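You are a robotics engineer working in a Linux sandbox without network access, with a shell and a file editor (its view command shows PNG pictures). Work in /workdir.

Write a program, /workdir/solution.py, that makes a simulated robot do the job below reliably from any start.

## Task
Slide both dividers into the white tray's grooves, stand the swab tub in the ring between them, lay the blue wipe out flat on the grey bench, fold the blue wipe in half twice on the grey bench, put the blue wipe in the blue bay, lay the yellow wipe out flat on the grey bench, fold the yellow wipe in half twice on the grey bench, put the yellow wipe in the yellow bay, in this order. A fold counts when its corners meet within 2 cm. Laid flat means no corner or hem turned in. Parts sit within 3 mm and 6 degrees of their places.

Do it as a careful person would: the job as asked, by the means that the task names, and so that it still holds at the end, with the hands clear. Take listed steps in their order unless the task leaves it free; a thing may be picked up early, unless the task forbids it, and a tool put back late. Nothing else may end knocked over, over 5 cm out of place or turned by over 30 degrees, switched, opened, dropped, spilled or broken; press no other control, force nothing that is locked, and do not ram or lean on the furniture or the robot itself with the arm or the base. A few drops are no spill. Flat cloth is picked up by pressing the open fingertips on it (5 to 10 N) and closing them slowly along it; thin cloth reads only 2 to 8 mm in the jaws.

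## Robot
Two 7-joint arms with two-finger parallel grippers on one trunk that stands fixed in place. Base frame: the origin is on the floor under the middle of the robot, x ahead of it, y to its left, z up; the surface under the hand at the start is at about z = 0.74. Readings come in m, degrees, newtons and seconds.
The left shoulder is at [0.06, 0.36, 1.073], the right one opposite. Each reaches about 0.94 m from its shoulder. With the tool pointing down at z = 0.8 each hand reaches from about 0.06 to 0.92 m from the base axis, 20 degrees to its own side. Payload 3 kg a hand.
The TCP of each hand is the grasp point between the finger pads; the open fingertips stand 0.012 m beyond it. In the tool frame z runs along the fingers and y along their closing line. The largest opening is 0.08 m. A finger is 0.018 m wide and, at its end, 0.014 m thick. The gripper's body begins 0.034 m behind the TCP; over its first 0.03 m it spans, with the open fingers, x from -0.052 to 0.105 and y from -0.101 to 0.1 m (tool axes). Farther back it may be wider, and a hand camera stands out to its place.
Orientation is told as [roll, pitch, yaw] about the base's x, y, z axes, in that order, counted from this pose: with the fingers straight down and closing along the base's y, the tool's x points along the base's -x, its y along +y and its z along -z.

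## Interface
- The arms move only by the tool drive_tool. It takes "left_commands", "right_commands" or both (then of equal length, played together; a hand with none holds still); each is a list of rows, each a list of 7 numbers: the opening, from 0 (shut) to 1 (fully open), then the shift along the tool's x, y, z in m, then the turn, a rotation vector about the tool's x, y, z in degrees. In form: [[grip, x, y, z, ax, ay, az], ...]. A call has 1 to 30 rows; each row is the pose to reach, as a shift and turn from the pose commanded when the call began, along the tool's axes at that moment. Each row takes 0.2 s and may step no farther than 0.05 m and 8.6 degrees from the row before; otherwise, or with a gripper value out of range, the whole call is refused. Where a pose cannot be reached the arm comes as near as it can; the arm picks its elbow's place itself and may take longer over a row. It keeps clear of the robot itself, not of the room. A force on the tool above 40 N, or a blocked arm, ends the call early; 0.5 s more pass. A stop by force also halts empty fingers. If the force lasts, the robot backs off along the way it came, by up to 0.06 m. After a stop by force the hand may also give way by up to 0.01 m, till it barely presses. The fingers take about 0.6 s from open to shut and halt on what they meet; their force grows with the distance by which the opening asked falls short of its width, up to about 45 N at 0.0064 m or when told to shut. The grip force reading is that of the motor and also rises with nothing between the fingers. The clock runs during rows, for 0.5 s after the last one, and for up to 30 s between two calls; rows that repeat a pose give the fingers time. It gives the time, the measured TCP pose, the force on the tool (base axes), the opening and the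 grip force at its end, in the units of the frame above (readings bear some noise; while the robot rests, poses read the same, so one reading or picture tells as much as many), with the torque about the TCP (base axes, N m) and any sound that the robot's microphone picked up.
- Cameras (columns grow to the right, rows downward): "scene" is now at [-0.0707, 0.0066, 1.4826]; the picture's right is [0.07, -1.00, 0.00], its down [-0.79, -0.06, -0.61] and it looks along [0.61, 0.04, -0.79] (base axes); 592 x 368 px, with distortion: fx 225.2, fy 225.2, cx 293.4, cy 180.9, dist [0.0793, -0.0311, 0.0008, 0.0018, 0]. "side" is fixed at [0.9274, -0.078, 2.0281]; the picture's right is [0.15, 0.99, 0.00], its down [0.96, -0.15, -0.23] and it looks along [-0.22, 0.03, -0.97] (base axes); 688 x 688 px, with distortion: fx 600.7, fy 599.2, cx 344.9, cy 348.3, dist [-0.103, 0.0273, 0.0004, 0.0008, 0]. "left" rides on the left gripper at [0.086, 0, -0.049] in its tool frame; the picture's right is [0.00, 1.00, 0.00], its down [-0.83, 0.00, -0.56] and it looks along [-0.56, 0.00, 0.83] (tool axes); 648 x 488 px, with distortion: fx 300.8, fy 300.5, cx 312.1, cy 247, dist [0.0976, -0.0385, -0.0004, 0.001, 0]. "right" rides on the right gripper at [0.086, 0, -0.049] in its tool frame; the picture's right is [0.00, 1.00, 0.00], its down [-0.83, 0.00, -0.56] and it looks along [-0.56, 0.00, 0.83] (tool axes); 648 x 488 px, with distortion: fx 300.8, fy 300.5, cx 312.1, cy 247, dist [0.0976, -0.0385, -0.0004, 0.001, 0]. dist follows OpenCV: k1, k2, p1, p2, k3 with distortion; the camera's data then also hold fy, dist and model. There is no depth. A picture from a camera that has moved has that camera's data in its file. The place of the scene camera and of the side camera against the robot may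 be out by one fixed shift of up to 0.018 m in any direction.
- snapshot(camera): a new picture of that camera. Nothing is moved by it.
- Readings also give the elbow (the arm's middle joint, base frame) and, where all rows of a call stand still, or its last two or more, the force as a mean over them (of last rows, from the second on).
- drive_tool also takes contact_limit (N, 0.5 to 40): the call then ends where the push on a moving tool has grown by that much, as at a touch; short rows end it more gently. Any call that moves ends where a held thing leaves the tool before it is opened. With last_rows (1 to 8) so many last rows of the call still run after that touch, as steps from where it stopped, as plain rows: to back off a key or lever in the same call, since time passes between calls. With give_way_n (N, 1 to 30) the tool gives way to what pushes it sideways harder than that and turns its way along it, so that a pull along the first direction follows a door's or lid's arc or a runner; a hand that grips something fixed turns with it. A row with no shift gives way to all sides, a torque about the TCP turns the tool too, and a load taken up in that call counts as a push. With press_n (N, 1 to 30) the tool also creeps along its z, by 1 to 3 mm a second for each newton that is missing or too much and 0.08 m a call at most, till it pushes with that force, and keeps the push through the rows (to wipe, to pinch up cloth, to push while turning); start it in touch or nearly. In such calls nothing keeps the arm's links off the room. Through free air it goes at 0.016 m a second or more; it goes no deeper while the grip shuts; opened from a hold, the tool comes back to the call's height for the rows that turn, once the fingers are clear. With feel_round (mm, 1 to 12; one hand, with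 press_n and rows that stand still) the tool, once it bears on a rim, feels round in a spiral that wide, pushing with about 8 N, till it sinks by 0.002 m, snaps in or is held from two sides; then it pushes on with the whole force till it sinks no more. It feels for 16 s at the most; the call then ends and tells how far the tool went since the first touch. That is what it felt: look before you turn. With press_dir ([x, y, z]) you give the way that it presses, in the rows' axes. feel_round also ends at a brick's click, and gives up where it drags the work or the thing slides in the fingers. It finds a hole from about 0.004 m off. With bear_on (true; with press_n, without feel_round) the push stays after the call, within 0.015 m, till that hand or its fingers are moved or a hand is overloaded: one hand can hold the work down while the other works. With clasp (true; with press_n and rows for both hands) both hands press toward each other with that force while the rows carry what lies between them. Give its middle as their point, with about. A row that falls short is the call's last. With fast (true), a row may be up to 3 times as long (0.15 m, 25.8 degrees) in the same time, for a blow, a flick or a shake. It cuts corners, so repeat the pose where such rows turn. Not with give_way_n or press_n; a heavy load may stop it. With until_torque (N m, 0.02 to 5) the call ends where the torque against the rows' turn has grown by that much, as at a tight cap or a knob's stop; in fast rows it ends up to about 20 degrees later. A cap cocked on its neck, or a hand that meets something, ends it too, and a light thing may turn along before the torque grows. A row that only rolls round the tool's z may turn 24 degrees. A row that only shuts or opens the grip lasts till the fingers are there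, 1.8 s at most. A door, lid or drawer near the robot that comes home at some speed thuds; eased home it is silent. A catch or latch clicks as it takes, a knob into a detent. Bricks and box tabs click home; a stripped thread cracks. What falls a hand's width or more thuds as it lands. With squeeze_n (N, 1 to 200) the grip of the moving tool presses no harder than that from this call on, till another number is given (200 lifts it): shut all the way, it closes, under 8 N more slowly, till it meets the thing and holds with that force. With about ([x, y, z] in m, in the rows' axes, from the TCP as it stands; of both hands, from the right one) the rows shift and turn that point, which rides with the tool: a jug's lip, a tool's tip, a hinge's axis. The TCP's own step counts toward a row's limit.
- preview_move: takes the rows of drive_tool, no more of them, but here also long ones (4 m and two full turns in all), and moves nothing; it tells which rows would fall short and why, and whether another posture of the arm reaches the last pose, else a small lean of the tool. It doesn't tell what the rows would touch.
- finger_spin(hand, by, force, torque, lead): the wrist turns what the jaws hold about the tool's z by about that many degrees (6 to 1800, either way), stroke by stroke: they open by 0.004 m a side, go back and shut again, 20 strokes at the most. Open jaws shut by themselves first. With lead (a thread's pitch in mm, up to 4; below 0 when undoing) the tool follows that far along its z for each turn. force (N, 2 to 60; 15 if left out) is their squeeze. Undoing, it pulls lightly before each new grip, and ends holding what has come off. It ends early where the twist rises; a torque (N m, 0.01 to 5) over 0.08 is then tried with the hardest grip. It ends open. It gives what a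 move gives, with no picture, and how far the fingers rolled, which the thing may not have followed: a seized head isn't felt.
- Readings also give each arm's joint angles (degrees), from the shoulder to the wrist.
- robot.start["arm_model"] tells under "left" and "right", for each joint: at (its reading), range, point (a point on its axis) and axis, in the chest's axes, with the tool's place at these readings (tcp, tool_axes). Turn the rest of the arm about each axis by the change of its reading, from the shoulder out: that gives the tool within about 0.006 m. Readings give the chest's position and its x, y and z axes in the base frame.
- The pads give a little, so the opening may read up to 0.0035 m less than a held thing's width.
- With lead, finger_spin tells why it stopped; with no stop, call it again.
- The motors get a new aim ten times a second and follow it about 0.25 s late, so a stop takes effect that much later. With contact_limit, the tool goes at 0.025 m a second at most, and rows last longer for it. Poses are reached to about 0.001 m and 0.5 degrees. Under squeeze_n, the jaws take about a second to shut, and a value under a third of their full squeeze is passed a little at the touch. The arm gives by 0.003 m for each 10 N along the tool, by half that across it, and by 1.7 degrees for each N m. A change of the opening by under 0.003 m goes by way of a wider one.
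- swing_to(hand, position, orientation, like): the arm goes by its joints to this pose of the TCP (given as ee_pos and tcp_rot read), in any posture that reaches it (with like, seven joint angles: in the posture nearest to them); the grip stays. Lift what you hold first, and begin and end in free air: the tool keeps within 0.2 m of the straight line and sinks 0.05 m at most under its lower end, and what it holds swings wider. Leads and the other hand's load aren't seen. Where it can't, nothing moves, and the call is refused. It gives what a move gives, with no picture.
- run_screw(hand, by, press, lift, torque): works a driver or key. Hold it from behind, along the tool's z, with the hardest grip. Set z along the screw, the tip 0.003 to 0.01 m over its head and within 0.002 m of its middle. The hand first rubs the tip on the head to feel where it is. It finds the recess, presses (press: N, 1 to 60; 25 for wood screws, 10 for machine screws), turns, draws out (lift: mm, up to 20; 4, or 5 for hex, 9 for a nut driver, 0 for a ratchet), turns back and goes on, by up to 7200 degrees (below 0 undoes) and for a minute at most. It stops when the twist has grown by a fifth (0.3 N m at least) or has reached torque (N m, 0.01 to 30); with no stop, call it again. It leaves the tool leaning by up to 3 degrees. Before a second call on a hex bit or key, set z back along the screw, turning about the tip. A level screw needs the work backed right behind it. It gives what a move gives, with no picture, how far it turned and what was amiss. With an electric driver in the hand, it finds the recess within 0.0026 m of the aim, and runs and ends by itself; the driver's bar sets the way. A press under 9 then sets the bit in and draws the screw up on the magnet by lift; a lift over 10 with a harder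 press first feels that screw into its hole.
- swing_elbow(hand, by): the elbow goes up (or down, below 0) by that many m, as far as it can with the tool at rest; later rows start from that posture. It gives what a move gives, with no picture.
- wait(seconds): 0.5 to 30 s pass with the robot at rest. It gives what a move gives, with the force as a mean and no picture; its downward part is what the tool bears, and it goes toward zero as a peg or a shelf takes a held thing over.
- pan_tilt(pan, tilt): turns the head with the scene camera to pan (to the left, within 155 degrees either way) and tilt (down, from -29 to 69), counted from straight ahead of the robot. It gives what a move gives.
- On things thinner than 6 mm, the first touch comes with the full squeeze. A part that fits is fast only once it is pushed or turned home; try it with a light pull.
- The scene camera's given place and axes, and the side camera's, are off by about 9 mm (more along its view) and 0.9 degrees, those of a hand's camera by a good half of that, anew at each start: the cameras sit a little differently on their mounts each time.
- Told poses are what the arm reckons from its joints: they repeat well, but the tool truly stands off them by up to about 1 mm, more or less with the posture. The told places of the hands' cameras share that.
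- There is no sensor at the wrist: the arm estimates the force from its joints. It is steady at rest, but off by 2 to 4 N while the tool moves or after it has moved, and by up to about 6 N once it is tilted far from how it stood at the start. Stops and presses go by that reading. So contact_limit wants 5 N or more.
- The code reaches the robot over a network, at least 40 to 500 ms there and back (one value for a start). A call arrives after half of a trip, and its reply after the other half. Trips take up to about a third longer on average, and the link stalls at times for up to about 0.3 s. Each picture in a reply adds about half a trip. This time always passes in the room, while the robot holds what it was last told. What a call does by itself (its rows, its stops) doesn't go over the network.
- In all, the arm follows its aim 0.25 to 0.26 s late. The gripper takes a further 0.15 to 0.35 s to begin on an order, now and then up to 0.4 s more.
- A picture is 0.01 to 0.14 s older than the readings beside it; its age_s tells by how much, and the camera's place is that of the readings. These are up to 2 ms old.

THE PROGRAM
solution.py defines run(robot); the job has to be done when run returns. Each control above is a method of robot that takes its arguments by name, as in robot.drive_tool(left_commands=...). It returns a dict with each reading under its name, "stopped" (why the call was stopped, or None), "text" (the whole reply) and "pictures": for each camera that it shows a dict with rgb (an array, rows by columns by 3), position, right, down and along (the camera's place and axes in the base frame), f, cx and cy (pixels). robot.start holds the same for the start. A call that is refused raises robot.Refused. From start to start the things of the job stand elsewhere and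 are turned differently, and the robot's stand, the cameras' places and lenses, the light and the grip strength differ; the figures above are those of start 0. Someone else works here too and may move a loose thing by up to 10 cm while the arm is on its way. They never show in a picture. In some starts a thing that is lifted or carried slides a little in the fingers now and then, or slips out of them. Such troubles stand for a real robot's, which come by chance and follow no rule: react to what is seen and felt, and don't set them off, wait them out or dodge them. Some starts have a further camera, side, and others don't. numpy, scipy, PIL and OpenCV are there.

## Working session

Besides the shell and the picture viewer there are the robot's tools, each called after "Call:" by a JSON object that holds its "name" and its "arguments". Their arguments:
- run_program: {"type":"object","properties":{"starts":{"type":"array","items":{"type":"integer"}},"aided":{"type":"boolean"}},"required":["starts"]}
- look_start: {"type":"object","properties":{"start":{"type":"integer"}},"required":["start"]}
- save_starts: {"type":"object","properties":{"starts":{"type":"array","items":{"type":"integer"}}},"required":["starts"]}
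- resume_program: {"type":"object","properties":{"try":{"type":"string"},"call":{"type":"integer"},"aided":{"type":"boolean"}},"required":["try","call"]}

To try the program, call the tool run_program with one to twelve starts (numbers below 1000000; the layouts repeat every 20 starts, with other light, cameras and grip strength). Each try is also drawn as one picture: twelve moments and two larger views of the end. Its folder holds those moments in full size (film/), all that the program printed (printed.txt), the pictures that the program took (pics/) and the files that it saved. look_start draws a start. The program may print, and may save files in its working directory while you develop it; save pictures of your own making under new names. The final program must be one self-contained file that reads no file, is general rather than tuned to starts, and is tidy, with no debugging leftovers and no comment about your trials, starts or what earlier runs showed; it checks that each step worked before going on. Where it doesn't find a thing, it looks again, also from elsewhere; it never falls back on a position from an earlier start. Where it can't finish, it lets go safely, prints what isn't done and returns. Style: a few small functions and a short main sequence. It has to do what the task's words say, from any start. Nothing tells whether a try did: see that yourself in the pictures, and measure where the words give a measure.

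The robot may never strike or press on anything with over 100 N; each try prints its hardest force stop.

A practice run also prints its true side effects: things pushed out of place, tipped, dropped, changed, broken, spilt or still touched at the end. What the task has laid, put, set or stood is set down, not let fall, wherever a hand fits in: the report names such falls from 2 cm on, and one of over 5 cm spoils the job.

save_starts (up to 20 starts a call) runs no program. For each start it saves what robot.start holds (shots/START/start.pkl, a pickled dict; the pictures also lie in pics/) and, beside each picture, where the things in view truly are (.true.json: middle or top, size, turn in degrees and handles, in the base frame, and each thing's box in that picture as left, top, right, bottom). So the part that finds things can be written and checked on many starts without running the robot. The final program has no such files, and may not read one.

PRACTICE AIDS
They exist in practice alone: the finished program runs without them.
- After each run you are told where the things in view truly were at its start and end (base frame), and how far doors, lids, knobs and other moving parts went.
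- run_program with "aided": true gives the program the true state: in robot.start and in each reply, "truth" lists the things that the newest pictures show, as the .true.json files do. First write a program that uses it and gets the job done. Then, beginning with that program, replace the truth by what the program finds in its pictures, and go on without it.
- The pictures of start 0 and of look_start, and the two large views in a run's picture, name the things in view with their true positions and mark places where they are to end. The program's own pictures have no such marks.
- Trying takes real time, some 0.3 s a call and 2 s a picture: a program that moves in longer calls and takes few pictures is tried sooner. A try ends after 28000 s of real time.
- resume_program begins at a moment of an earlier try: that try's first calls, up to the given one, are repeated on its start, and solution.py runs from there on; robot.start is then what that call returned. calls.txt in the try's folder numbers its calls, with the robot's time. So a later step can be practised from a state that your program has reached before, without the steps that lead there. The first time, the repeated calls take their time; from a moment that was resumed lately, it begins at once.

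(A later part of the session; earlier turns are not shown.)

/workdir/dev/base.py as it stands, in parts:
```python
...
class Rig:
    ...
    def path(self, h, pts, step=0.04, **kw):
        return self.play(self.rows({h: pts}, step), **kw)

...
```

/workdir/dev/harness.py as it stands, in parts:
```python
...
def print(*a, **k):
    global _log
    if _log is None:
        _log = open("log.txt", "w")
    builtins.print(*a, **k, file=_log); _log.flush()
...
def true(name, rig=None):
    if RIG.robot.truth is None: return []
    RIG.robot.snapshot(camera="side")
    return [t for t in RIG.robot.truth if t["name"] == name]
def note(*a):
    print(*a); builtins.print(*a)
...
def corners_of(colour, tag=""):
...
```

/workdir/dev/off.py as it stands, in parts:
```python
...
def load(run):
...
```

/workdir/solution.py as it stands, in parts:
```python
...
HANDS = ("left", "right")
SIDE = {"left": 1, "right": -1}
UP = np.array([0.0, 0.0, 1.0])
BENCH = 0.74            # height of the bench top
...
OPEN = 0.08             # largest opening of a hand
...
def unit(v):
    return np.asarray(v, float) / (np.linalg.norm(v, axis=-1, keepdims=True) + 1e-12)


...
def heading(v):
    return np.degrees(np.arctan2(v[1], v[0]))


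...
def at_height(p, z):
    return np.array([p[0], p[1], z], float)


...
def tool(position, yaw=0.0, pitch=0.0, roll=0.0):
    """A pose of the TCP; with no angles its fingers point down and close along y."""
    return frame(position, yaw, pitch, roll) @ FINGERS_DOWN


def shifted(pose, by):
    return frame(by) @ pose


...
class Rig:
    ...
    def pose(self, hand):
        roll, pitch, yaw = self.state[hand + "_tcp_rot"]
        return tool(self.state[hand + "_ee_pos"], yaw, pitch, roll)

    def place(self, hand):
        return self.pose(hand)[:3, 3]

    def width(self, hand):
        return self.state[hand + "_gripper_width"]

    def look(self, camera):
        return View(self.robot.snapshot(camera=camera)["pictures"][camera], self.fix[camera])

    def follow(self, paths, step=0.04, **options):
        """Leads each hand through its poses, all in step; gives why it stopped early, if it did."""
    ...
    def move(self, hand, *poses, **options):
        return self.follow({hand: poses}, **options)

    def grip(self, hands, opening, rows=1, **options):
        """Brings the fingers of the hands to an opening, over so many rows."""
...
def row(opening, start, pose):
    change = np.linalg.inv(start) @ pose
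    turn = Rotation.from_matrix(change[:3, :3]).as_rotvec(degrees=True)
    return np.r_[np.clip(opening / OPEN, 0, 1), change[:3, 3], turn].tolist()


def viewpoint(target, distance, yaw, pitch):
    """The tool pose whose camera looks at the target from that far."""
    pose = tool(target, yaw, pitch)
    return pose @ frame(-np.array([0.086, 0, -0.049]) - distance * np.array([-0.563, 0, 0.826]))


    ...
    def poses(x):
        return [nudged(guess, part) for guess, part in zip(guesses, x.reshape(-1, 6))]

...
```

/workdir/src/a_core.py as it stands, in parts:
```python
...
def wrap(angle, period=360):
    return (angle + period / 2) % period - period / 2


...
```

```bash
cd /workdir && cat dev/harness.py mk.sh sh.sh dev/off.py dev/x_cl3.py dev/x_parts.py; ls runs; ls runs/007_start7
```

```text
# ================= development harness =================
import builtins, time, pickle, traceback
_log = None
def print(*a, **k):
    global _log
    if _log is None:
        _log = open("log.txt", "w")
    builtins.print(*a, **k, file=_log); _log.flush()
np.set_printoptions(precision=4, suppress=True, linewidth=200)
VIEWS = []
class Spy:
    def __init__(self, robot):
        self._r = robot; self.start = robot.start; self.Refused = robot.Refused; self.n = 0; self.truth = robot.start.get("truth"); self.last = robot.start
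        self.elbow = [0, 0]
    def __getattr__(self, name):
        f = getattr(self._r, name)
        def call(**kw):
            r = f(**kw); self.n += 1
            if r.get("truth") is not None and name == "snapshot": self.truth = r["truth"]
            if name == "snapshot":
                p = dict(r["pictures"][kw["camera"]]); p.pop("rgb")
                VIEWS.append(dict(n=self.n, cam=kw["camera"], pic=p, truth=r.get("truth"), fix=RIG.fix.get(kw["camera"]) if RIG else None, state={k: v for k, v in self.last.items() if k[:5] in ("left_", "right")}))
                print(f"[{self.n}] snap {kw['camera']} #{len(VIEWS)-1}")
            elif "clock" in r and "left_ee_pos" in r:
                self.last = r
                self.elbow = [max(self.elbow[0], r["left_elbow"][1]), min(self.elbow[1], r["right_elbow"][1])]
                hs = [h for h in HANDS if h + "_commands" in kw or kw.get("hand") == h]
                o = {k: v for k, v in kw.items() if "commands" not in k}
                extra = [l for l in r["text"].split("\n") if not l.startswith(("left_", "right_", "clock", "chest", "head", "left joints", "right joints", "stops so far", "hardest press"))]
                print(f"[{self.n}] t{r['clock']} {name if name != 'drive_tool' else ''}{o or ''}", *[f"{h[0]}:{r[h+'_ee_pos']}{r[h+'_tcp_rot']} F{r[h+'_force']} w{r[h+'_gripper_width']} ey{r[h+'_elbow'][1]:.2f} j{[int(j) for j in r[h+'_joint angles']]}".replace(", ", ",") for h in hs], *[" !! " + e[:150] for e in extra])
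            else:
                print(f"[{self.n}] {name}", r["text"][:300])
            return r
        return call
RIG = None
def true(name, rig=None):
    if RIG.robot.truth is None: return []
    RIG.robot.snapshot(camera="side")
    return [t for t in RIG.robot.truth if t["name"] == name]
def note(*a):
    print(*a); builtins.print(*a)
def run(robot):
    global RIG
    t = time.time()
    spy = Spy(robot)
    RIG = Rig(spy)
    try:
        experiment(RIG)
    except Exception:
        note(traceback.format_exc()[-600:])
    pickle.dump(VIEWS, open("views.pkl", "wb"))
    note("real", round(time.time() - t), "elbows", spy.elbow)

LAYOUTS = np.array([[0.5614, 0.2642, 0.9982], [0.5837, 0.2151, 0.989], [0.4935, 0.2104, 1.0358], [0.5667, 0.2768, 1.0218], [0.5899, 0.2548, 1.057], [0.4728, 0.2177, 1.0291], [0.6048, 0.2848, 1.0611], [0.5467, 0.231, 1.0385], [0.6288, 0.2162, 1.0805], [0.6068, 0.3269, 1.0164], [0.5048, 0.2366, 1.064], [0.5453, 0.2087, 1.0472], [0.5826, 0.2271, 1.0307], [0.6056, 0.2264, 1.017], [0.4628, 0.2471, 1.0186], [0.4563, 0.256, 1.0283], [0.515, 0.2658, 1.0849], [0.5355, 0.2281, 0.9809], [0.5842, 0.266, 1.003], [0.5577, 0.2604, 1.0648]])
def layout(rig):
    return int(np.argmin(np.linalg.norm(LAYOUTS - rig.robot.start["left_ee_pos"], axis=1)))
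def corners_of(colour, tag=""):
    t = true(colour + " wipe")
    if not t: return None, None
    t = t[0]
    C = np.array(t["own_corners"])
    note(tag, "d01,12,23,30,02,13", [int(round(1000 * np.linalg.norm(C[i] - C[j]))) for i, j in ((0, 1), (1, 2), (2, 3), (3, 0), (0, 2), (1, 3))], t["lies_open"], t["top_z"])
    print(t)
    return C, np.array(t["centre"])
#!/bin/bash
cd /workdir; cat src/[a-y]_*.py dev/harness.py dev/$1 > solution.py; python3 -m py_compile solution.py; date
#!/bin/bash
# sheet of the newest run(s): sh.sh cols width [glob]
cd /workdir; g=${3:-$(ls -d runs/* | tail -1)}
python3 dev/sheet.py $1 $2 $(ls $g/pics/*.png | grep -v "side\|/000_")
grep -h '!!' $g/log.txt | sed 's/^\(\[[0-9]*\]\)[^!]*/\1/' | cut -c1-170 | head -${4:-8}
import glob,pickle,json,sys,os
for f in sorted(glob.glob('/workdir/src/[a-y]_*.py')): exec(open(f).read())
np.set_printoptions(precision=4,suppress=True,linewidth=200)
sys.path.insert(0,'/workdir/dev')
from sheet import sheet
def load(run):
    d=glob.glob(f'/workdir/runs/{run}')[0]
    V=pickle.load(open(d+'/views.pkl','rb'))
    files=sorted([f for f in glob.glob(d+'/pics/*.png')],key=lambda f:int(os.path.basename(f).split('_')[0]))
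    files=files[len(files)-len(V):]
    for v,f in zip(V,files):
        assert v['cam'] in f,(v['cam'],f)
        v['file']=f
    return V
def view(v):
    return View(dict(v['pic'],rgb=cv2.imread(v['file'])[...,::-1]),v['fix'] if v['fix'] is not None else np.zeros(6))

def pinch(rig, poses, opening=0.04, z=0.7515):
    for h in poses: rig.opening[h] = opening
    rig.follow({h: [shifted(p, UP * (0.82 - p[2, 3])), shifted(p, UP * (0.77 - p[2, 3]))] for h, p in poses.items()})
    rig.follow({h: [shifted(p, UP * (z - p[2, 3]))] for h, p in poses.items()}, step=0.005)
    f = [rig.state[h + "_force"][2] for h in poses]
    rig.grip(list(poses), 0.0, 3)
    note("pinch F", f, [rig.state[h + "_force"][2] for h in poses], "z", [rig.place(h)[2] for h in poses], "w", [rig.width(h) for h in poses])

def top(rig, c):
    rig.opening["left"] = OPEN
    rig.follow({"left": [shifted(rig.pose("left"), 0.06 * UP), viewpoint([c[0], c[1], BENCH], c[2], -90, 25)], "right": [shifted(rig.pose("right"), 0.06 * UP), tool([0.42, -0.32, 0.98], 45)]})
    rig.look("left")

def experiment(rig):
    C, m = corners_of("yellow", "flat")
    a, b = (C[1] + C[2]) / 2, (C[0] + C[3]) / 2
    e = unit(at_height(b - a, 0)); d = np.cross(UP, e)
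    P = {"left": tool(a + 0.018 * e, heading(e)), "right": tool(b - 0.018 * e, heading(-e))}
    pinch(rig, P)
    P = {h: rig.pose(h) for h in HANDS}
    rig.follow({h: [shifted(P[h], 0.135 * UP), shifted(P[h], 0.135 * UP + 0.08 * d)] for h in HANDS}, step=0.025)
    rig.look("left"); corners_of("yellow", "hang")
    rig.follow({h: [shifted(P[h], z * UP + s * d) for s, z in ((0.05, 0.10), (-0.04, 0.03), (-0.09, 0.006))] for h in HANDS}, step=0.02)
    rig.look("left")
    rig.grip(HANDS, 0.04, 1)
    rig.look("left")
    rig.follow({h: [shifted(rig.pose(h), 0.06 * UP)] for h in HANDS})
    top(rig, (m[0] - 0.04, m[1], 0.22))
    C, m = corners_of("yellow", "fold1")
    e = unit(at_height(C[0] + C[3] - C[1] - C[2], 0)); d = np.cross(UP, e)
    a = C.mean(0) - 0.056 * d
    pinch(rig, {"left": tool(a, heading(d))}, 0.05, 0.7525)
    p = rig.pose("left")
    rig.move("left", shifted(p, 0.135 * UP), shifted(p, 0.135 * UP + 0.08 * e), step=0.025)
    rig.look("left"); corners_of("yellow", "hang")
    rig.move("left", *[shifted(p, z * UP + s * e) for s, z in ((0.05, 0.10), (-0.04, 0.03), (-0.09, 0.008))], step=0.02)
    rig.look("left")
    rig.grip(["left"], 0.04, 1)
    rig.look("left")
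    rig.move("left", shifted(rig.pose("left"), 0.06 * UP))
    top(rig, (m[0], m[1] + 0.04, 0.2))
    C, m = corners_of("yellow", "fold2")

def experiment(rig):
    tray = find_tray(rig)
    print("tray", tray[:3, 3], heading(tray[:3, 0]))
    insert_divider(rig, tray, GROOVES[0], 2)
    insert_divider(rig, tray, GROOVES[1], 1)
    stand_tub(rig, tray)
    rig.travel("right", tool([0.4, -0.4, 1.05]))
    over = placed(tray, [-0.04, 0.15, 0.2])
    calibrate(rig, "left", tray, [tool(over, -20), tool(over, -85, -10), tool(over, -150)], 0.0005)
002_start0
003_start0
003_start1
003_start13
003_start2
004_start0
004_start12
004_start13
004_start17
005_start0
006_start0
006_start2
006_start3
006_start4
006_start7
006_start8
007_start7
calls.txt
film
film.png
log.txt
pics
printed.txt
solution.py
views.pkl
```

View /workdir/runs/007_start7/film.png

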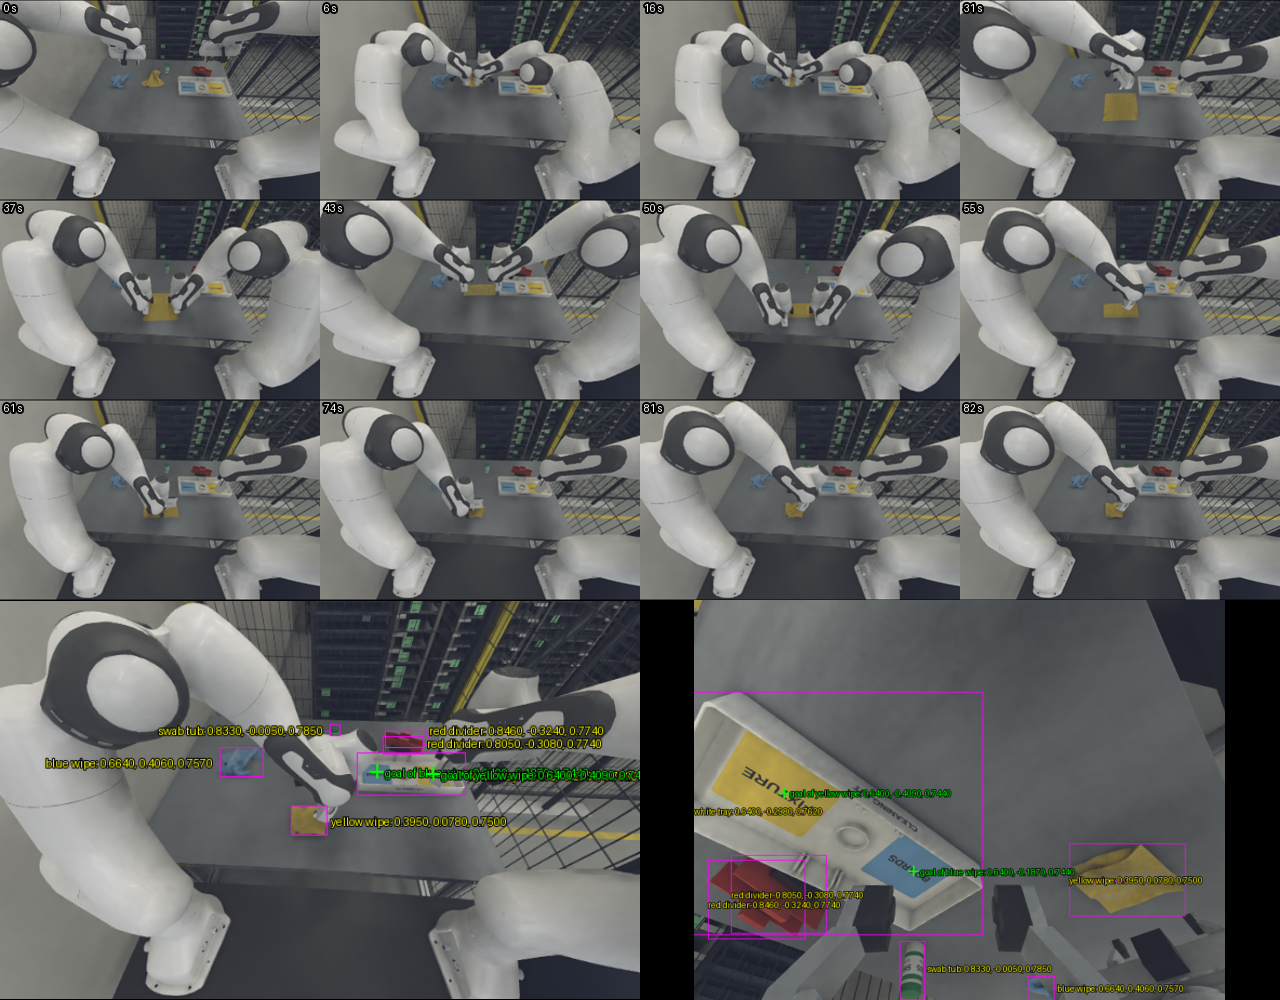

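```bash
cd /workdir && cat runs/007_start7/calls.txt | cut -c1-110 | head -60; cat runs/007_start7/printed.txt | cut -c1-400 | head -30; python3 -c "
import json
t=json.load(open('shots/0/pics/000_side.true.json')) if __import__('os').path.exists('shots/0/pics/000_side.true.json') else None
print([x for x in (t if isinstance(t,list) else t.get('things',t)) if 'wipe' in x['name']])
"; ls shots/0 shots/0/pics; cat dev/x_cl2.py
```

```text
1 0.2 s snapshot
2 4.0 s drive_tool
3 6.4 s drive_tool
4 8.0 s drive_tool
5 15.7 s drive_tool
6 18.1 s drive_tool
7 19.5 s drive_tool
8 24.2 s drive_tool
9 25.8 s drive_tool
10 28.2 s drive_tool
11 31.3 s drive_tool
12 31.6 s snapshot
13 32.1 s snapshot
14 32.6 s snapshot
15 35.6 s drive_tool
16 37.5 s drive_tool
17 40.6 s drive_tool
18 43.4 s drive_tool
19 43.8 s snapshot
20 44.3 s snapshot
21 47.7 s drive_tool
22 48.0 s snapshot
23 50.0 s drive_tool
24 50.3 s snapshot
25 51.9 s drive_tool
26 55.3 s drive_tool
27 55.6 s snapshot
28 56.1 s snapshot
29 60.5 s drive_tool
30 62.2 s drive_tool
31 65.3 s drive_tool
32 68.1 s drive_tool
33 68.4 s snapshot
34 68.9 s snapshot
35 72.3 s drive_tool
36 72.7 s snapshot
37 74.5 s drive_tool
38 74.8 s snapshot
39 76.2 s drive_tool
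40 80.6 s drive_tool
41 80.9 s snapshot
42 81.4 s snapshot
flat d01,12,23,30,02,13 [245, 241, 243, 237, 349, 335] 0.98 0.751
pinch F [6.2, 9.5] [6.4, 10.5] z [np.float64(0.7539), np.float64(0.7537)] w [0.0025, 0.0022]
hang d01,12,23,30,02,13 [244, 14, 244, 18, 252, 237] 0.09 0.885
fold1 d01,12,23,30,02,13 [244, 10, 247, 10, 253, 238] 0.51 0.752
pinch F [3.3] [4.4] z [np.float64(0.7543)] w [0.0029]
hang d01,12,23,30,02,13 [36, 31, 34, 12, 38, 25] 0.09 0.897
fold2 d01,12,23,30,02,13 [26, 45, 27, 10, 26, 20] 0.26 0.777
real 89 elbows [0.322, -0.3642]
[{'name': 'blue wipe', 'centre': [0.674, 0.419, 0.758], 'corners': [[0.772, 0.398, 0.748], [0.759, 0.481, 0.745], [0.61, 0.477, 0.741], [0.664, 0.314, 0.741]], 'top_z': 0.801, 'own_corners': [[0.61, 0.477, 0.741], [0.615, 0.39, 0.741], [0.664, 0.314, 0.741], [0.759, 0.481, 0.745]], 'lies_open': 0.32, 'box': [503, 309, 585, 387]}, {'name': 'yellow wipe', 'centre': [0.702, 0.123, 0.755], 'corners': [[0.791, 0.093, 0.749], [0.65, 0.233, 0.741], [0.598, 0.182, 0.75], [0.632, 0.016, 0.745]], 'top_z': 0.786, 'own_corners': [[0.743, 0.062, 0.741], [0.78, 0.173, 0.764], [0.65, 0.233, 0.741], [0.632, 0.016, 0.745]], 'lies_open': 0.43, 'box': [368, 323, 467, 416]}]
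shots/0:
pics
start.pkl

shots/0/pics:
000_left.json
000_left.png
000_left.true.json
000_right.json
000_right.png
000_right.true.json
000_scene.json
000_scene.png
000_scene.true.json
000_side.json
000_side.png
000_side.true.json

def pinch(rig, poses, opening=0.04, z=0.757, force=7):
    for h in poses: rig.opening[h] = opening
    rig.follow({h: [shifted(p, UP * (0.82 - p[2, 3]))] for h, p in poses.items()})
    rig.follow({h: [shifted(p, UP * (z - p[2, 3]))] for h, p in poses.items()}, step=0.02)
    rig.grip(list(poses), opening, 3, press_n=force)
    rig.grip(list(poses), 0.0, 4, press_n=force)

def top(rig, c):
    rig.follow({"left": [shifted(rig.pose("left"), 0.06 * UP), viewpoint([c[0], c[1], BENCH], c[2], -60, 22)], "right": [shifted(rig.pose("right"), 0.06 * UP), tool([0.42, -0.32, 0.98], 45)]})
    rig.look("left")

def arc(a, b, height, yaw):
    return [tool(a + (b - a) * (1 - np.cos(t)) / 2 + height * np.sin(t) * UP, yaw) for t in np.linspace(0, np.pi, 16)[1:]]

def experiment(rig):
    k = [0, 2, 3, 4, 7, 8].index(layout(rig))
    op, inset = [(0.024, 0.012), (0.03, 0.005), (0.016, 0.008), (0.03, 0.0), (0.04, 0.008), (0.02, 0.014)][k]
    C, m = corners_of("yellow", "start")
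    P = {}
    for h, i in (("left", 2), ("right", 3)):
        d = unit(at_height(m - C[i], 0))
        P[h] = tool(C[i] + 0.022 * d, heading(d))
    po = (0.04, 0.028, 0.02)[k % 3]
    pinch(rig, P, po)
    rig.follow({h: [shifted(rig.pose(h), 0.3 * UP)] for h in HANDS})
    Y = 0.05
    def both(*pts, half=0.106):
        return {h: [tool([x, Y + SIDE[h] * half, z], -SIDE[h] * 45) for x, z in pts] for h in HANDS}
    rig.follow(both((0.62, 1.03)))
    rig.follow(both((0.60, 0.98), (0.47, 0.82), (0.39, 0.77), (0.34, 0.757)), step=0.025)
    if k < 3:
        rig.grip(HANDS, 0, 3, press_n=4)
        rig.grip(HANDS, po, 3, press_n=4)
    else:
        rig.grip(HANDS, 0, 3, press_n=4)
        rig.grip(HANDS, 0.06, 3, press_n=4)
    top(rig, (0.45, Y, 0.32))
    C, m = corners_of("yellow", "flat")
    P, Q = {}, {}
    for h, i, j, o in (("left", 2, 1, 3), ("right", 3, 0, 2)):
        d = unit(at_height(C[j] - C[i], 0)); e = unit(at_height(C[o] - C[i], 0))
        P[h] = tool(C[i] + inset * d + 0.018 * e, heading(e)); Q[h] = C[j] + 0.018 * e - 0.008 * d
    pinch(rig, P, op)
    rig.look("left")
    rig.follow({h: arc(rig.place(h), at_height(Q[h], 0.76), 0.085, coordinates(h, P[h])[3]) for h in HANDS})
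    note("w", rig.width("left"), rig.width("right"))
    rig.grip(HANDS, 0.03, 2)
    rig.look("left")
    top(rig, (0.5, Y, 0.25))
    C, m = corners_of("yellow", "fold1")
    # second fold, left to right
    e = unit(at_height(C[0] - C[1], 0)); d = np.cross(UP, e)
    a = (C[1] + C[2]) / 2 - 0.045 * d + inset * e
    b = (C[0] + C[3]) / 2 - 0.045 * d - 0.008 * e
    pinch(rig, {"left": tool(a, heading(d))}, op, 0.759)
    rig.move("left", *arc(rig.place("left"), at_height(b, 0.764), 0.085, heading(d)))
    note("w", rig.width("left"))
    rig.look("left")
    rig.grip(["left"], 0.03, 2)
    top(rig, (0.5, Y - 0.06, 0.2))
    C, m = corners_of("yellow", "fold2")
    rig.move("left", tool([0.45, 0.33, 1.0], -45))
    pinch(rig, {"right": tool(m, 90 * (k % 2))}, (0.08, 0.06, 0.04)[k % 3], 0.762)
    rig.move("right", shifted(rig.pose("right"), 0.15 * UP))
    note("w", rig.width("right"))
    rig.look("right")
    C, m = corners_of("yellow", "lifted")
    rig.move("right", tool(at_height(m, 0.764), 90 * (k % 2)))
    rig.grip(["right"], 0, 3, press_n=4)
    rig.grip(["right"], (0.08, 0.06, 0.04)[k % 3], 3, press_n=4)
    top(rig, (0.5, Y - 0.06, 0.2))
    C, m = corners_of("yellow", "put")
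```

```bash
cd /workdir && ls runs/007_start7/pics | head -40 | tr '\n' ' '; python3 dev/sheet.py 3 520 $(ls runs/007_start7/pics/*left.png | tail -6); cat dev/sheet.py
```

```text
018_side.json 018_side.png 019_side.json 019_side.png 026_left.json 026_left.png 027_side.json 027_side.png 029_left.json 029_left.png 032_left.json 032_left.png 036_left.json 036_left.png 037_side.json 037_side.png 044_left.json 044_left.png 045_side.json 045_side.png 047_left.json 047_left.png 050_left.json 050_left.png 054_left.json 054_left.png 055_side.json 055_side.png import sys,cv2,numpy as np,glob,os
def sheet(files,out='v/a.png',cols=3,w=520):
    ims=[]
    for f in files:
        im=cv2.imread(f) if isinstance(f,str) else f
        h=int(round(w*im.shape[0]/im.shape[1]))
        im=cv2.resize(im,(w,h),interpolation=cv2.INTER_AREA if w<im.shape[1] else cv2.INTER_CUBIC)
        if isinstance(f,str): cv2.putText(im,os.path.basename(f)[:-4],(4,16),0,0.5,(0,255,255),1)
        ims.append(im)
    H=max(i.shape[0] for i in ims)
    ims=[cv2.copyMakeBorder(i,0,H-i.shape[0],0,0,cv2.BORDER_CONSTANT) for i in ims]
    cols=min(cols,len(ims))
    while len(ims)%cols: ims.append(ims[0]*0)
    cv2.imwrite(out,np.vstack([np.hstack(ims[i:i+cols]) for i in range(0,len(ims),cols)]))
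if __name__=='__main__':
    sheet(sys.argv[3:],cols=int(sys.argv[1]),w=int(sys.argv[2]))
```

View /workdir/v/a.png

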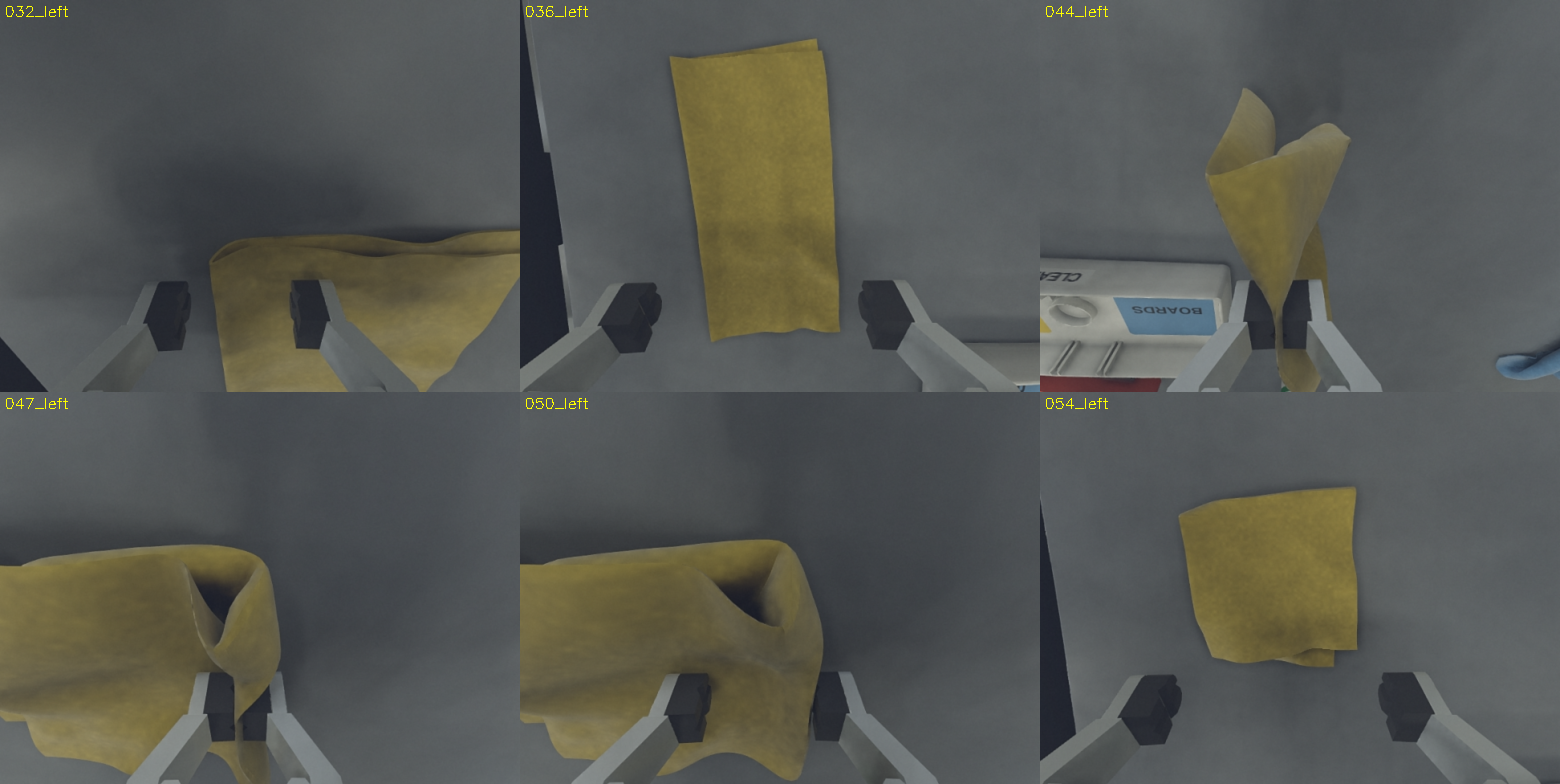

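```bash
cd /workdir && cat > dev/x_common.py <<'EOF'

def pinch(rig, poses, opening=0.04, z=0.7515, rows=3, tag="", **opts):
    for h in poses: rig.opening[h] = opening
    rig.follow({h: [shifted(p, UP * (0.81 - p[2, 3])), shifted(p, UP * (0.772 - p[2, 3]))] for h, p in poses.items()})
    rig.follow({h: [shifted(p, UP * (z - p[2, 3]))] for h, p in poses.items()}, step=0.005)
    f = [rig.state[h + "_force"][2] for h in poses]
    rig.grip(list(poses), 0.0, rows, **opts)
    note("pinch", tag, "F", f, [rig.state[h + "_force"][2] for h in poses], "z", [float(rig.place(h)[2]) for h in poses], "w", [rig.width(h) for h in poses])

def top(rig, c):
    rig.opening["left"] = OPEN
    rig.follow({"left": [shifted(rig.pose("left"), 0.06 * UP), viewpoint([c[0], c[1], BENCH], c[2], -90, 25)], "right": [shifted(rig.pose("right"), 0.06 * UP), tool([0.42, -0.32, 0.98], 45)]})
    rig.look("left")

def preview(rig, paths):
    cmds = {h + "_commands": [row(rig.opening[h], rig.pose(h), p) for p in ps] for h, ps in paths.items()}
    return rig.robot.preview_move(**cmds)["text"]

def fold1(rig, way=1):
    C, m = corners_of("yellow", "flat")
    a, b = (C[1] + C[2]) / 2, (C[0] + C[3]) / 2
    e = unit(at_height(b - a, 0)); d = way * np.cross(UP, e)
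    P = {"left": tool(a + 0.018 * e, heading(e)), "right": tool(b - 0.018 * e, heading(-e))}
    pinch(rig, P)
    P = {h: rig.pose(h) for h in HANDS}
    rig.follow({h: [shifted(P[h], 0.135 * UP), shifted(P[h], 0.135 * UP + 0.1 * d)] for h in HANDS}, step=0.025)
    rig.follow({h: [shifted(P[h], z * UP + s * d) for s, z in ((0.07, 0.10), (-0.02, 0.03), (-0.07, 0.006))] for h in HANDS}, step=0.02)
    rig.grip(HANDS, 0.04, 1)
    rig.follow({h: [shifted(rig.pose(h), 0.06 * UP)] for h in HANDS})
EOF
cat > mk.sh <<'EOF'
#!/bin/bash
cd /workdir; cat src/[a-y]_*.py dev/harness.py $(for f in "$@"; do echo dev/$f; done) > solution.py; python3 -m py_compile solution.py; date
EOF
cat > dev/x_cl4.py <<'EOF'

def experiment(rig):
    fold1(rig, -1)
    for lean in (0, 10, 20):
        for sep in (0.13, 0.11, 0.09, 0.075):
            for X in (0.42,):
                t = preview(rig, {h: [tool([X, 0.05 + SIDE[h] * sep / 2, 0.8], -90 * SIDE[h], -lean)] for h in HANDS})
                note(lean, sep, t[:130].replace("\n", "|"))
    rig.follow({"left": [tool([0.36, 0.15, 0.86], 0)], "right": [tool([0.42, -0.32, 0.98], 45)]})
    C, m = corners_of("yellow", "fold1")
    a, b = (C[1] + C[2]) / 2, (C[0] + C[3]) / 2
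    e = unit(at_height(b - a, 0)); d = np.cross(UP, e)
    for t, z, op in ((0.15, 0.752, 0.04), (0.85, 0.7505, 0.04), (0.38, 0.749, 0.04), (0.62, 0.752, 0.06)):
        p = tool(a + t * (b - a) + 0.025 * d, heading(d))
        pinch(rig, {"left": p}, op, z)
        rig.move("left", shifted(rig.pose("left"), 0.03 * UP))
        note("w", rig.width("left"))
        rig.look("left")
        rig.move("left", tool(at_height(p[:3, 3], 0.7535), heading(d)), step=0.01)
        rig.grip(["left"], op, 2)
        rig.move("left", shifted(rig.pose("left"), 0.05 * UP))
        rig.look("left")
EOF
./mk.sh x_common.py x_cl4.py
```

```text
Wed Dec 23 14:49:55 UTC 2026
```

Call:
{"name": "resume_program", "arguments": {"try": "006_start7", "call": 13, "aided": true}}

```text
start 7: the program ran to its end; ended at 126 s after 58 calls; force stops 0; side effects: none; picture: runs/008_start7/film.png
truly, at the start (base frame, m): red divider middle [0.805, -0.308, 0.774], turned -111.0 degrees; red divider middle [0.846, -0.324, 0.774], turned -111.0 degrees; swab tub middle [0.833, -0.005, 0.785], turned -55.0 degrees; blue wipe middle [0.664, 0.406, 0.757], its own corners [[0.613, 0.418, 0.741], [0.618, 0.336, 0.745], [0.721, 0.307, 0.744], [0.718, 0.497, 0.746]], 37% lying open; grey bench top [0.62, 0.052, 0.74], turned -90.0 degrees; blue bay top [0.64, -0.187, 0.744], turned 180.0 degrees; yellow wipe middle [0.735, 0.11, 0.755], its own corners [[0.754, 0.07, 0.741], [0.819, 0.146, 0.769], [0.664, 0.217, 0.741], [0.672, 0.008, 0.744]], 40% lying open; yellow bay top [0.64, -0.409, 0.744], turned 180.0 degrees; white tray middle [0.64, -0.298, 0.762], turned 180.0 degrees; black slotted rest middle [0.826, -0.316, 0.75], turned -111.0 degrees
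truly, at the end (base frame, m): red divider middle [0.805, -0.308, 0.774], turned -111.0 degrees; red divider middle [0.846, -0.324, 0.774], turned -111.0 degrees; swab tub middle [0.833, -0.005, 0.785], turned -55.0 degrees; blue wipe middle [0.664, 0.406, 0.757], its own corners [[0.613, 0.418, 0.741], [0.618, 0.336, 0.745], [0.721, 0.307, 0.744], [0.718, 0.497, 0.746]], 37% lying open; grey bench top [0.62, 0.052, 0.74], turned -90.0 degrees; blue bay top [0.64, -0.187, 0.744], turned 180.0 degrees; yellow wipe middle [0.451, 0.041, 0.743], its own corners [[0.397, -0.08, 0.746], [0.398, 0.155, 0.741], [0.396, 0.158, 0.743], [0.395, -0.072, 0.755]], 48% lying open; yellow bay top [0.64, -0.409, 0.744], turned 180.0 degrees; white tray middle [0.64, -0.298, 0.762], turned 180.0 degrees
flat d01,12,23,30,02,13 [245, 241, 243, 237, 349, 335] 0.98 0.751
pinch  F [8.1, 7.6] [8.8, 7.2] z [0.7538, 0.754] w [0.0029, 0.0043]
0 0.13 every row is in reach
0 0.11 every row is in reach
0 0.09 left hand would fall short: row 1 (row 1: the arm would meet the other arm; short by 0.004 m and 0.0 degrees; another posture of t
0 0.075 left hand would fall short: row 1 (row 1: the arm would meet the other arm; short by 0.018 m and 1.0 degrees; another posture of t
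10 0.13 every row is in reach
10 0.11 every row is in reach
10 0.09 every row is in reach
10 0.075 every row is in reach
20 0.13 every row is in reach
20 0.11 every row is in reach
20 0.09 every row is in reach
20 0.075 every row is in reach
fold1 d01,12,23,30,02,13 [246, 10, 246, 12, 254, 239] 0.51 0.752
pinch  F [12.8] [8.4] z [0.755] w [0.004]
w 0.004
pinch  F [10.2] [9.0] z [0.7544] w [0.0029]
w 0.0025
pinch  F [18.9] [14.3] z [0.7543] w [0.0036]
w 0.0032
pinch  F [6.4] [6.6] z [0.7547] w [0.0101]
w 0.0036
real 158 elbows [0.3201, -0.3619]
```

```bash
cd /workdir && ./sh.sh 4 400
```

```text
(no output)
```

View /workdir/v/a.png

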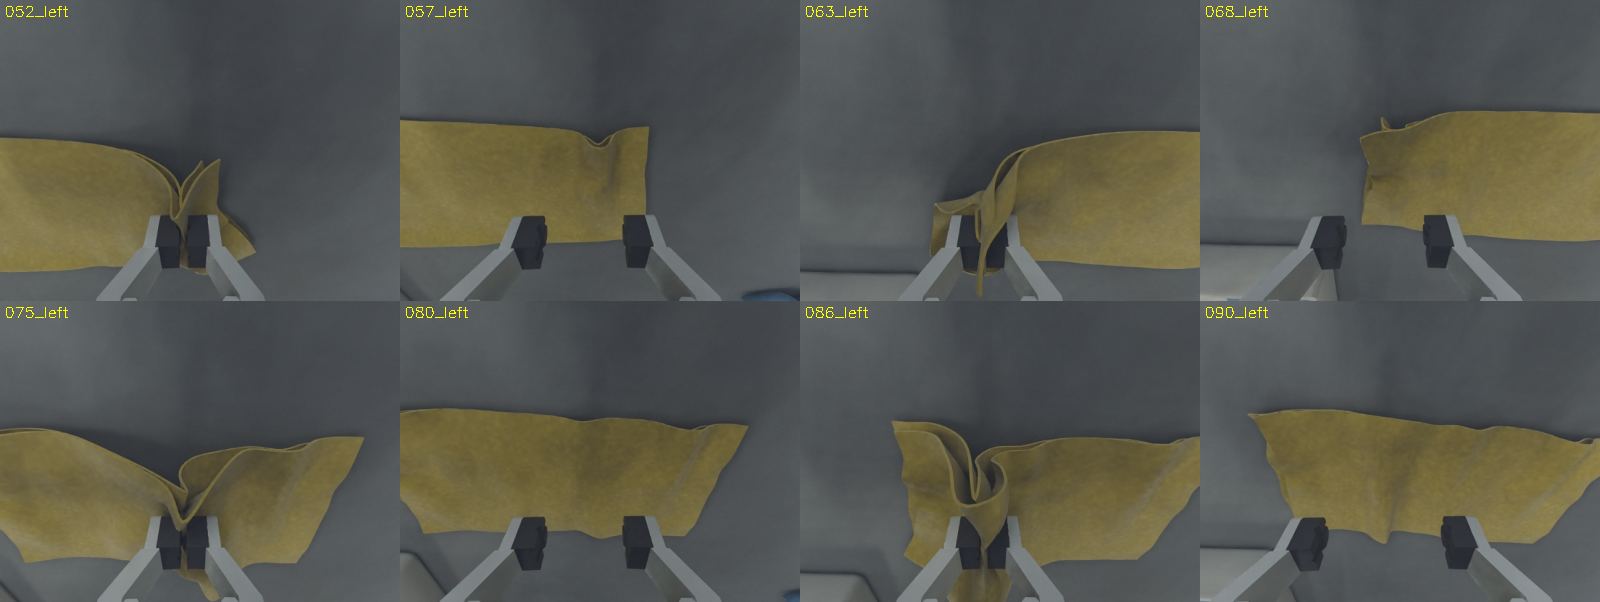

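```bash
cd /workdir && grep -n "preview" runs/008_start7/calls.txt | head -2; cat >> dev/x_common.py <<'EOF'

def pair(centre, half, theta, lean=0):
    e = np.array([-np.sin(np.radians(theta)), np.cos(np.radians(theta)), 0])
    return {h: tool(np.array(centre) + SIDE[h] * half * e, theta - 90 * SIDE[h], -lean) for h in HANDS}

def square_of(colour, tag=""):
    """centre and the corner-stack position of the folded wipe"""
    t = true(colour + " wipe")[0]
    C = np.array(t["own_corners"])
    note(tag, "spread", [int(round(1000 * np.linalg.norm(C[i] - C[j]))) for i, j in ((0, 1), (1, 2), (2, 3), (3, 0), (0, 2), (1, 3))], t["lies_open"], t["top_z"])
    print(t)
    return np.array(t["centre"]), C.mean(0)

def turned(v, deg):
    return Rotation.from_euler("z", deg, degrees=True).apply(v)

def view_from(rig, hand, c, d=0.2):
    rig.opening[hand] = OPEN
    rig.move(hand, shifted(rig.pose(hand), 0.05 * UP), viewpoint(at_height(c, BENCH), d, 0, 25))
    rig.look(hand)

def carry_test(rig, hand, colour, angle, dist, ridge_along, op=0.04, z=0.7535, tag=""):
    """pinch dist from the centre, at angle from the corner stack's direction; hang; drag-lay towards -x"""
    m, c = square_of(colour, "before " + tag)
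    u = turned(unit(at_height(c - m, 0)), angle)
    yaw = wrap(heading(u) + (0 if ridge_along else 90) + 40 * SIDE[hand], 180) - 40 * SIDE[hand]
    pinch(rig, {hand: tool(m + dist * u, yaw)}, op, z)
    p = rig.pose(hand)
    L = dist + (0.085 if angle % 90 == 0 else 0.06)
    rig.move(hand, shifted(p, 0.7 * L * UP - 0.3 * L * u), shifted(p, (L + 0.03) * UP - L * u), step=0.025)
    rig.look(hand)
    rig.move(hand, shifted(p, (L - 0.01) * UP - L * u), shifted(p, 0.3 * L * UP - 0.35 * L * u), shifted(p, 0.01 * UP), shifted(p, -0.001 * UP), step=0.02)
    rig.grip([hand], op, 2)
    rig.move(hand, shifted(rig.pose(hand), 0.04 * UP))
    view_from(rig, hand, m)
EOF
cat > dev/x_cl5.py <<'EOF'

def experiment(rig):
    def ok(ps):
        t = preview(rig, {h: [p] for h, p in ps.items()})
        return "ok" if t.startswith("every") else t[:1] + ":" + t.split("(row 1:")[1][:26]
    for lean in (10, 18):
        note(lean, [(th, ok(pair([0.42, 0.08, 0.76], 0.043, th, lean))) for th in (-75, -60, -45, -30, 30, 45, 60)])
    note("wide", [(th, ok(pair([0.42, 0.08, 0.76], 0.105, th, 0))) for th in (-89, -75, -60, -45, 45, 60, 75)])
    rig.follow({"left": [tool([0.36, 0.15, 0.86], 0)], "right": [tool([0.42, -0.32, 0.98], 45)]})
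    C, m = corners_of("yellow", "fold1")
    e = unit(at_height(C[0] + C[3] - C[1] - C[2], 0)); d = np.cross(UP, e)
    a = C.mean(0) + 0.055 * d
    pinch(rig, {"left": tool(a, heading(d))}, 0.05, 0.751)
    p = rig.pose("left")
    rig.move("left", shifted(p, 0.135 * UP), shifted(p, 0.135 * UP + 0.08 * e), step=0.025)
    rig.look("left"); corners_of("yellow", "hang")
    rig.move("left", *[shifted(p, z * UP + s * e) for s, z in ((0.05, 0.10), (-0.04, 0.03), (-0.09, 0.008))], step=0.02)
    rig.look("left")
    rig.grip(["left"], 0.04, 1)
    rig.move("left", shifted(rig.pose("left"), 0.06 * UP))
    view_from(rig, "left", m - 0.04 * e)
    carry_test(rig, "left", "yellow", 0, 0.052, True, tag="T2diag")
    carry_test(rig, "left", "yellow", 45, 0.04, True, tag="T2edge")
    carry_test(rig, "left", "yellow", -135, 0.045, False, tag="T4")
    square_of("yellow", "end")
EOF
./mk.sh x_common.py x_cl5.py
```

```text
22:22 54.4 s preview_move
23:23 54.7 s preview_move
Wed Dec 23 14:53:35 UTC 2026
```

Call:
{"name": "resume_program", "arguments": {"try": "008_start7", "call": 21, "aided": true}}

```text
start 7: the program ran to its end; ended at 161 s after 69 calls; force stops 0; side effects: none; picture: runs/009_start7/film.png
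truly, at the start (base frame, m): red divider middle [0.805, -0.308, 0.774], turned -111.0 degrees; red divider middle [0.846, -0.324, 0.774], turned -111.0 degrees; swab tub middle [0.833, -0.005, 0.785], turned -55.0 degrees; blue wipe middle [0.664, 0.406, 0.757], its own corners [[0.613, 0.418, 0.741], [0.618, 0.336, 0.745], [0.721, 0.307, 0.744], [0.718, 0.497, 0.746]], 37% lying open; grey bench top [0.62, 0.052, 0.74], turned -90.0 degrees; blue bay top [0.64, -0.187, 0.744], turned 180.0 degrees; yellow wipe middle [0.735, 0.11, 0.755], its own corners [[0.754, 0.07, 0.741], [0.819, 0.146, 0.769], [0.664, 0.217, 0.741], [0.672, 0.008, 0.744]], 40% lying open; yellow bay top [0.64, -0.409, 0.744], turned 180.0 degrees; white tray middle [0.64, -0.298, 0.762], turned 180.0 degrees; black slotted rest middle [0.826, -0.316, 0.75], turned -111.0 degrees
truly, at the end (base frame, m): red divider middle [0.805, -0.308, 0.774], turned -111.0 degrees; red divider middle [0.846, -0.324, 0.774], turned -111.0 degrees; swab tub middle [0.833, -0.005, 0.785], turned -55.0 degrees; blue wipe middle [0.664, 0.406, 0.757], its own corners [[0.613, 0.418, 0.741], [0.618, 0.336, 0.745], [0.721, 0.307, 0.744], [0.718, 0.497, 0.746]], 37% lying open; grey bench top [0.62, 0.052, 0.74], turned -90.0 degrees; blue bay top [0.64, -0.187, 0.744], turned 180.0 degrees; yellow wipe middle [0.442, 0.073, 0.748], its own corners [[0.43, -0.073, 0.742], [0.461, 0.127, 0.741], [0.378, 0.106, 0.741], [0.383, 0.027, 0.749]], 31% lying open; yellow bay top [0.64, -0.409, 0.744], turned 180.0 degrees; white tray middle [0.64, -0.298, 0.762], turned 180.0 degrees
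10 [(-75, 'ok'), (-60, 'ok'), (-45, 'ok'), (-30, 'ok'), (30, 'ok'), (45, 'ok'), (60, 'ok')]
18 [(-75, 'ok'), (-60, 'ok'), (-45, 'ok'), (-30, 'ok'), (30, 'ok'), (45, 'ok'), (60, 'ok')]
wide [(-89, 'ok'), (-75, 'ok'), (-60, 'ok'), (-45, 'ok'), (45, 'ok'), (60, 'ok'), (75, 'ok')]
fold1 d01,12,23,30,02,13 [246, 10, 246, 12, 254, 239] 0.51 0.752
pinch  F [8.7] [6.9] z [0.7544] w [0.0097]
hang d01,12,23,30,02,13 [160, 122, 39, 59, 87, 142] 0.19 0.887
before T2diag spread [136, 113, 11, 121, 116, 113] 0.3 0.774
pinch  F [5.7] [5.0] z [0.7555] w [0.004]
before T2edge spread [140, 100, 15, 134, 120, 106] 0.29 0.779
pinch  F [9.1] [7.7] z [0.757] w [0.0043]
before T4 spread [202, 87, 76, 110, 181, 129] 0.31 0.786
pinch  F [12.4] [10.6] z [0.7576] w [0.0047]
end spread [202, 86, 80, 111, 186, 127] 0.31 0.782
real 169 elbows [0.329, -0.3621]
```

```bash
cd /workdir && ./sh.sh 3 440
```

```text
[62]!! stopped in row 4 (left hand): the held thing left the tool; the commanded pose is now the measured one
```

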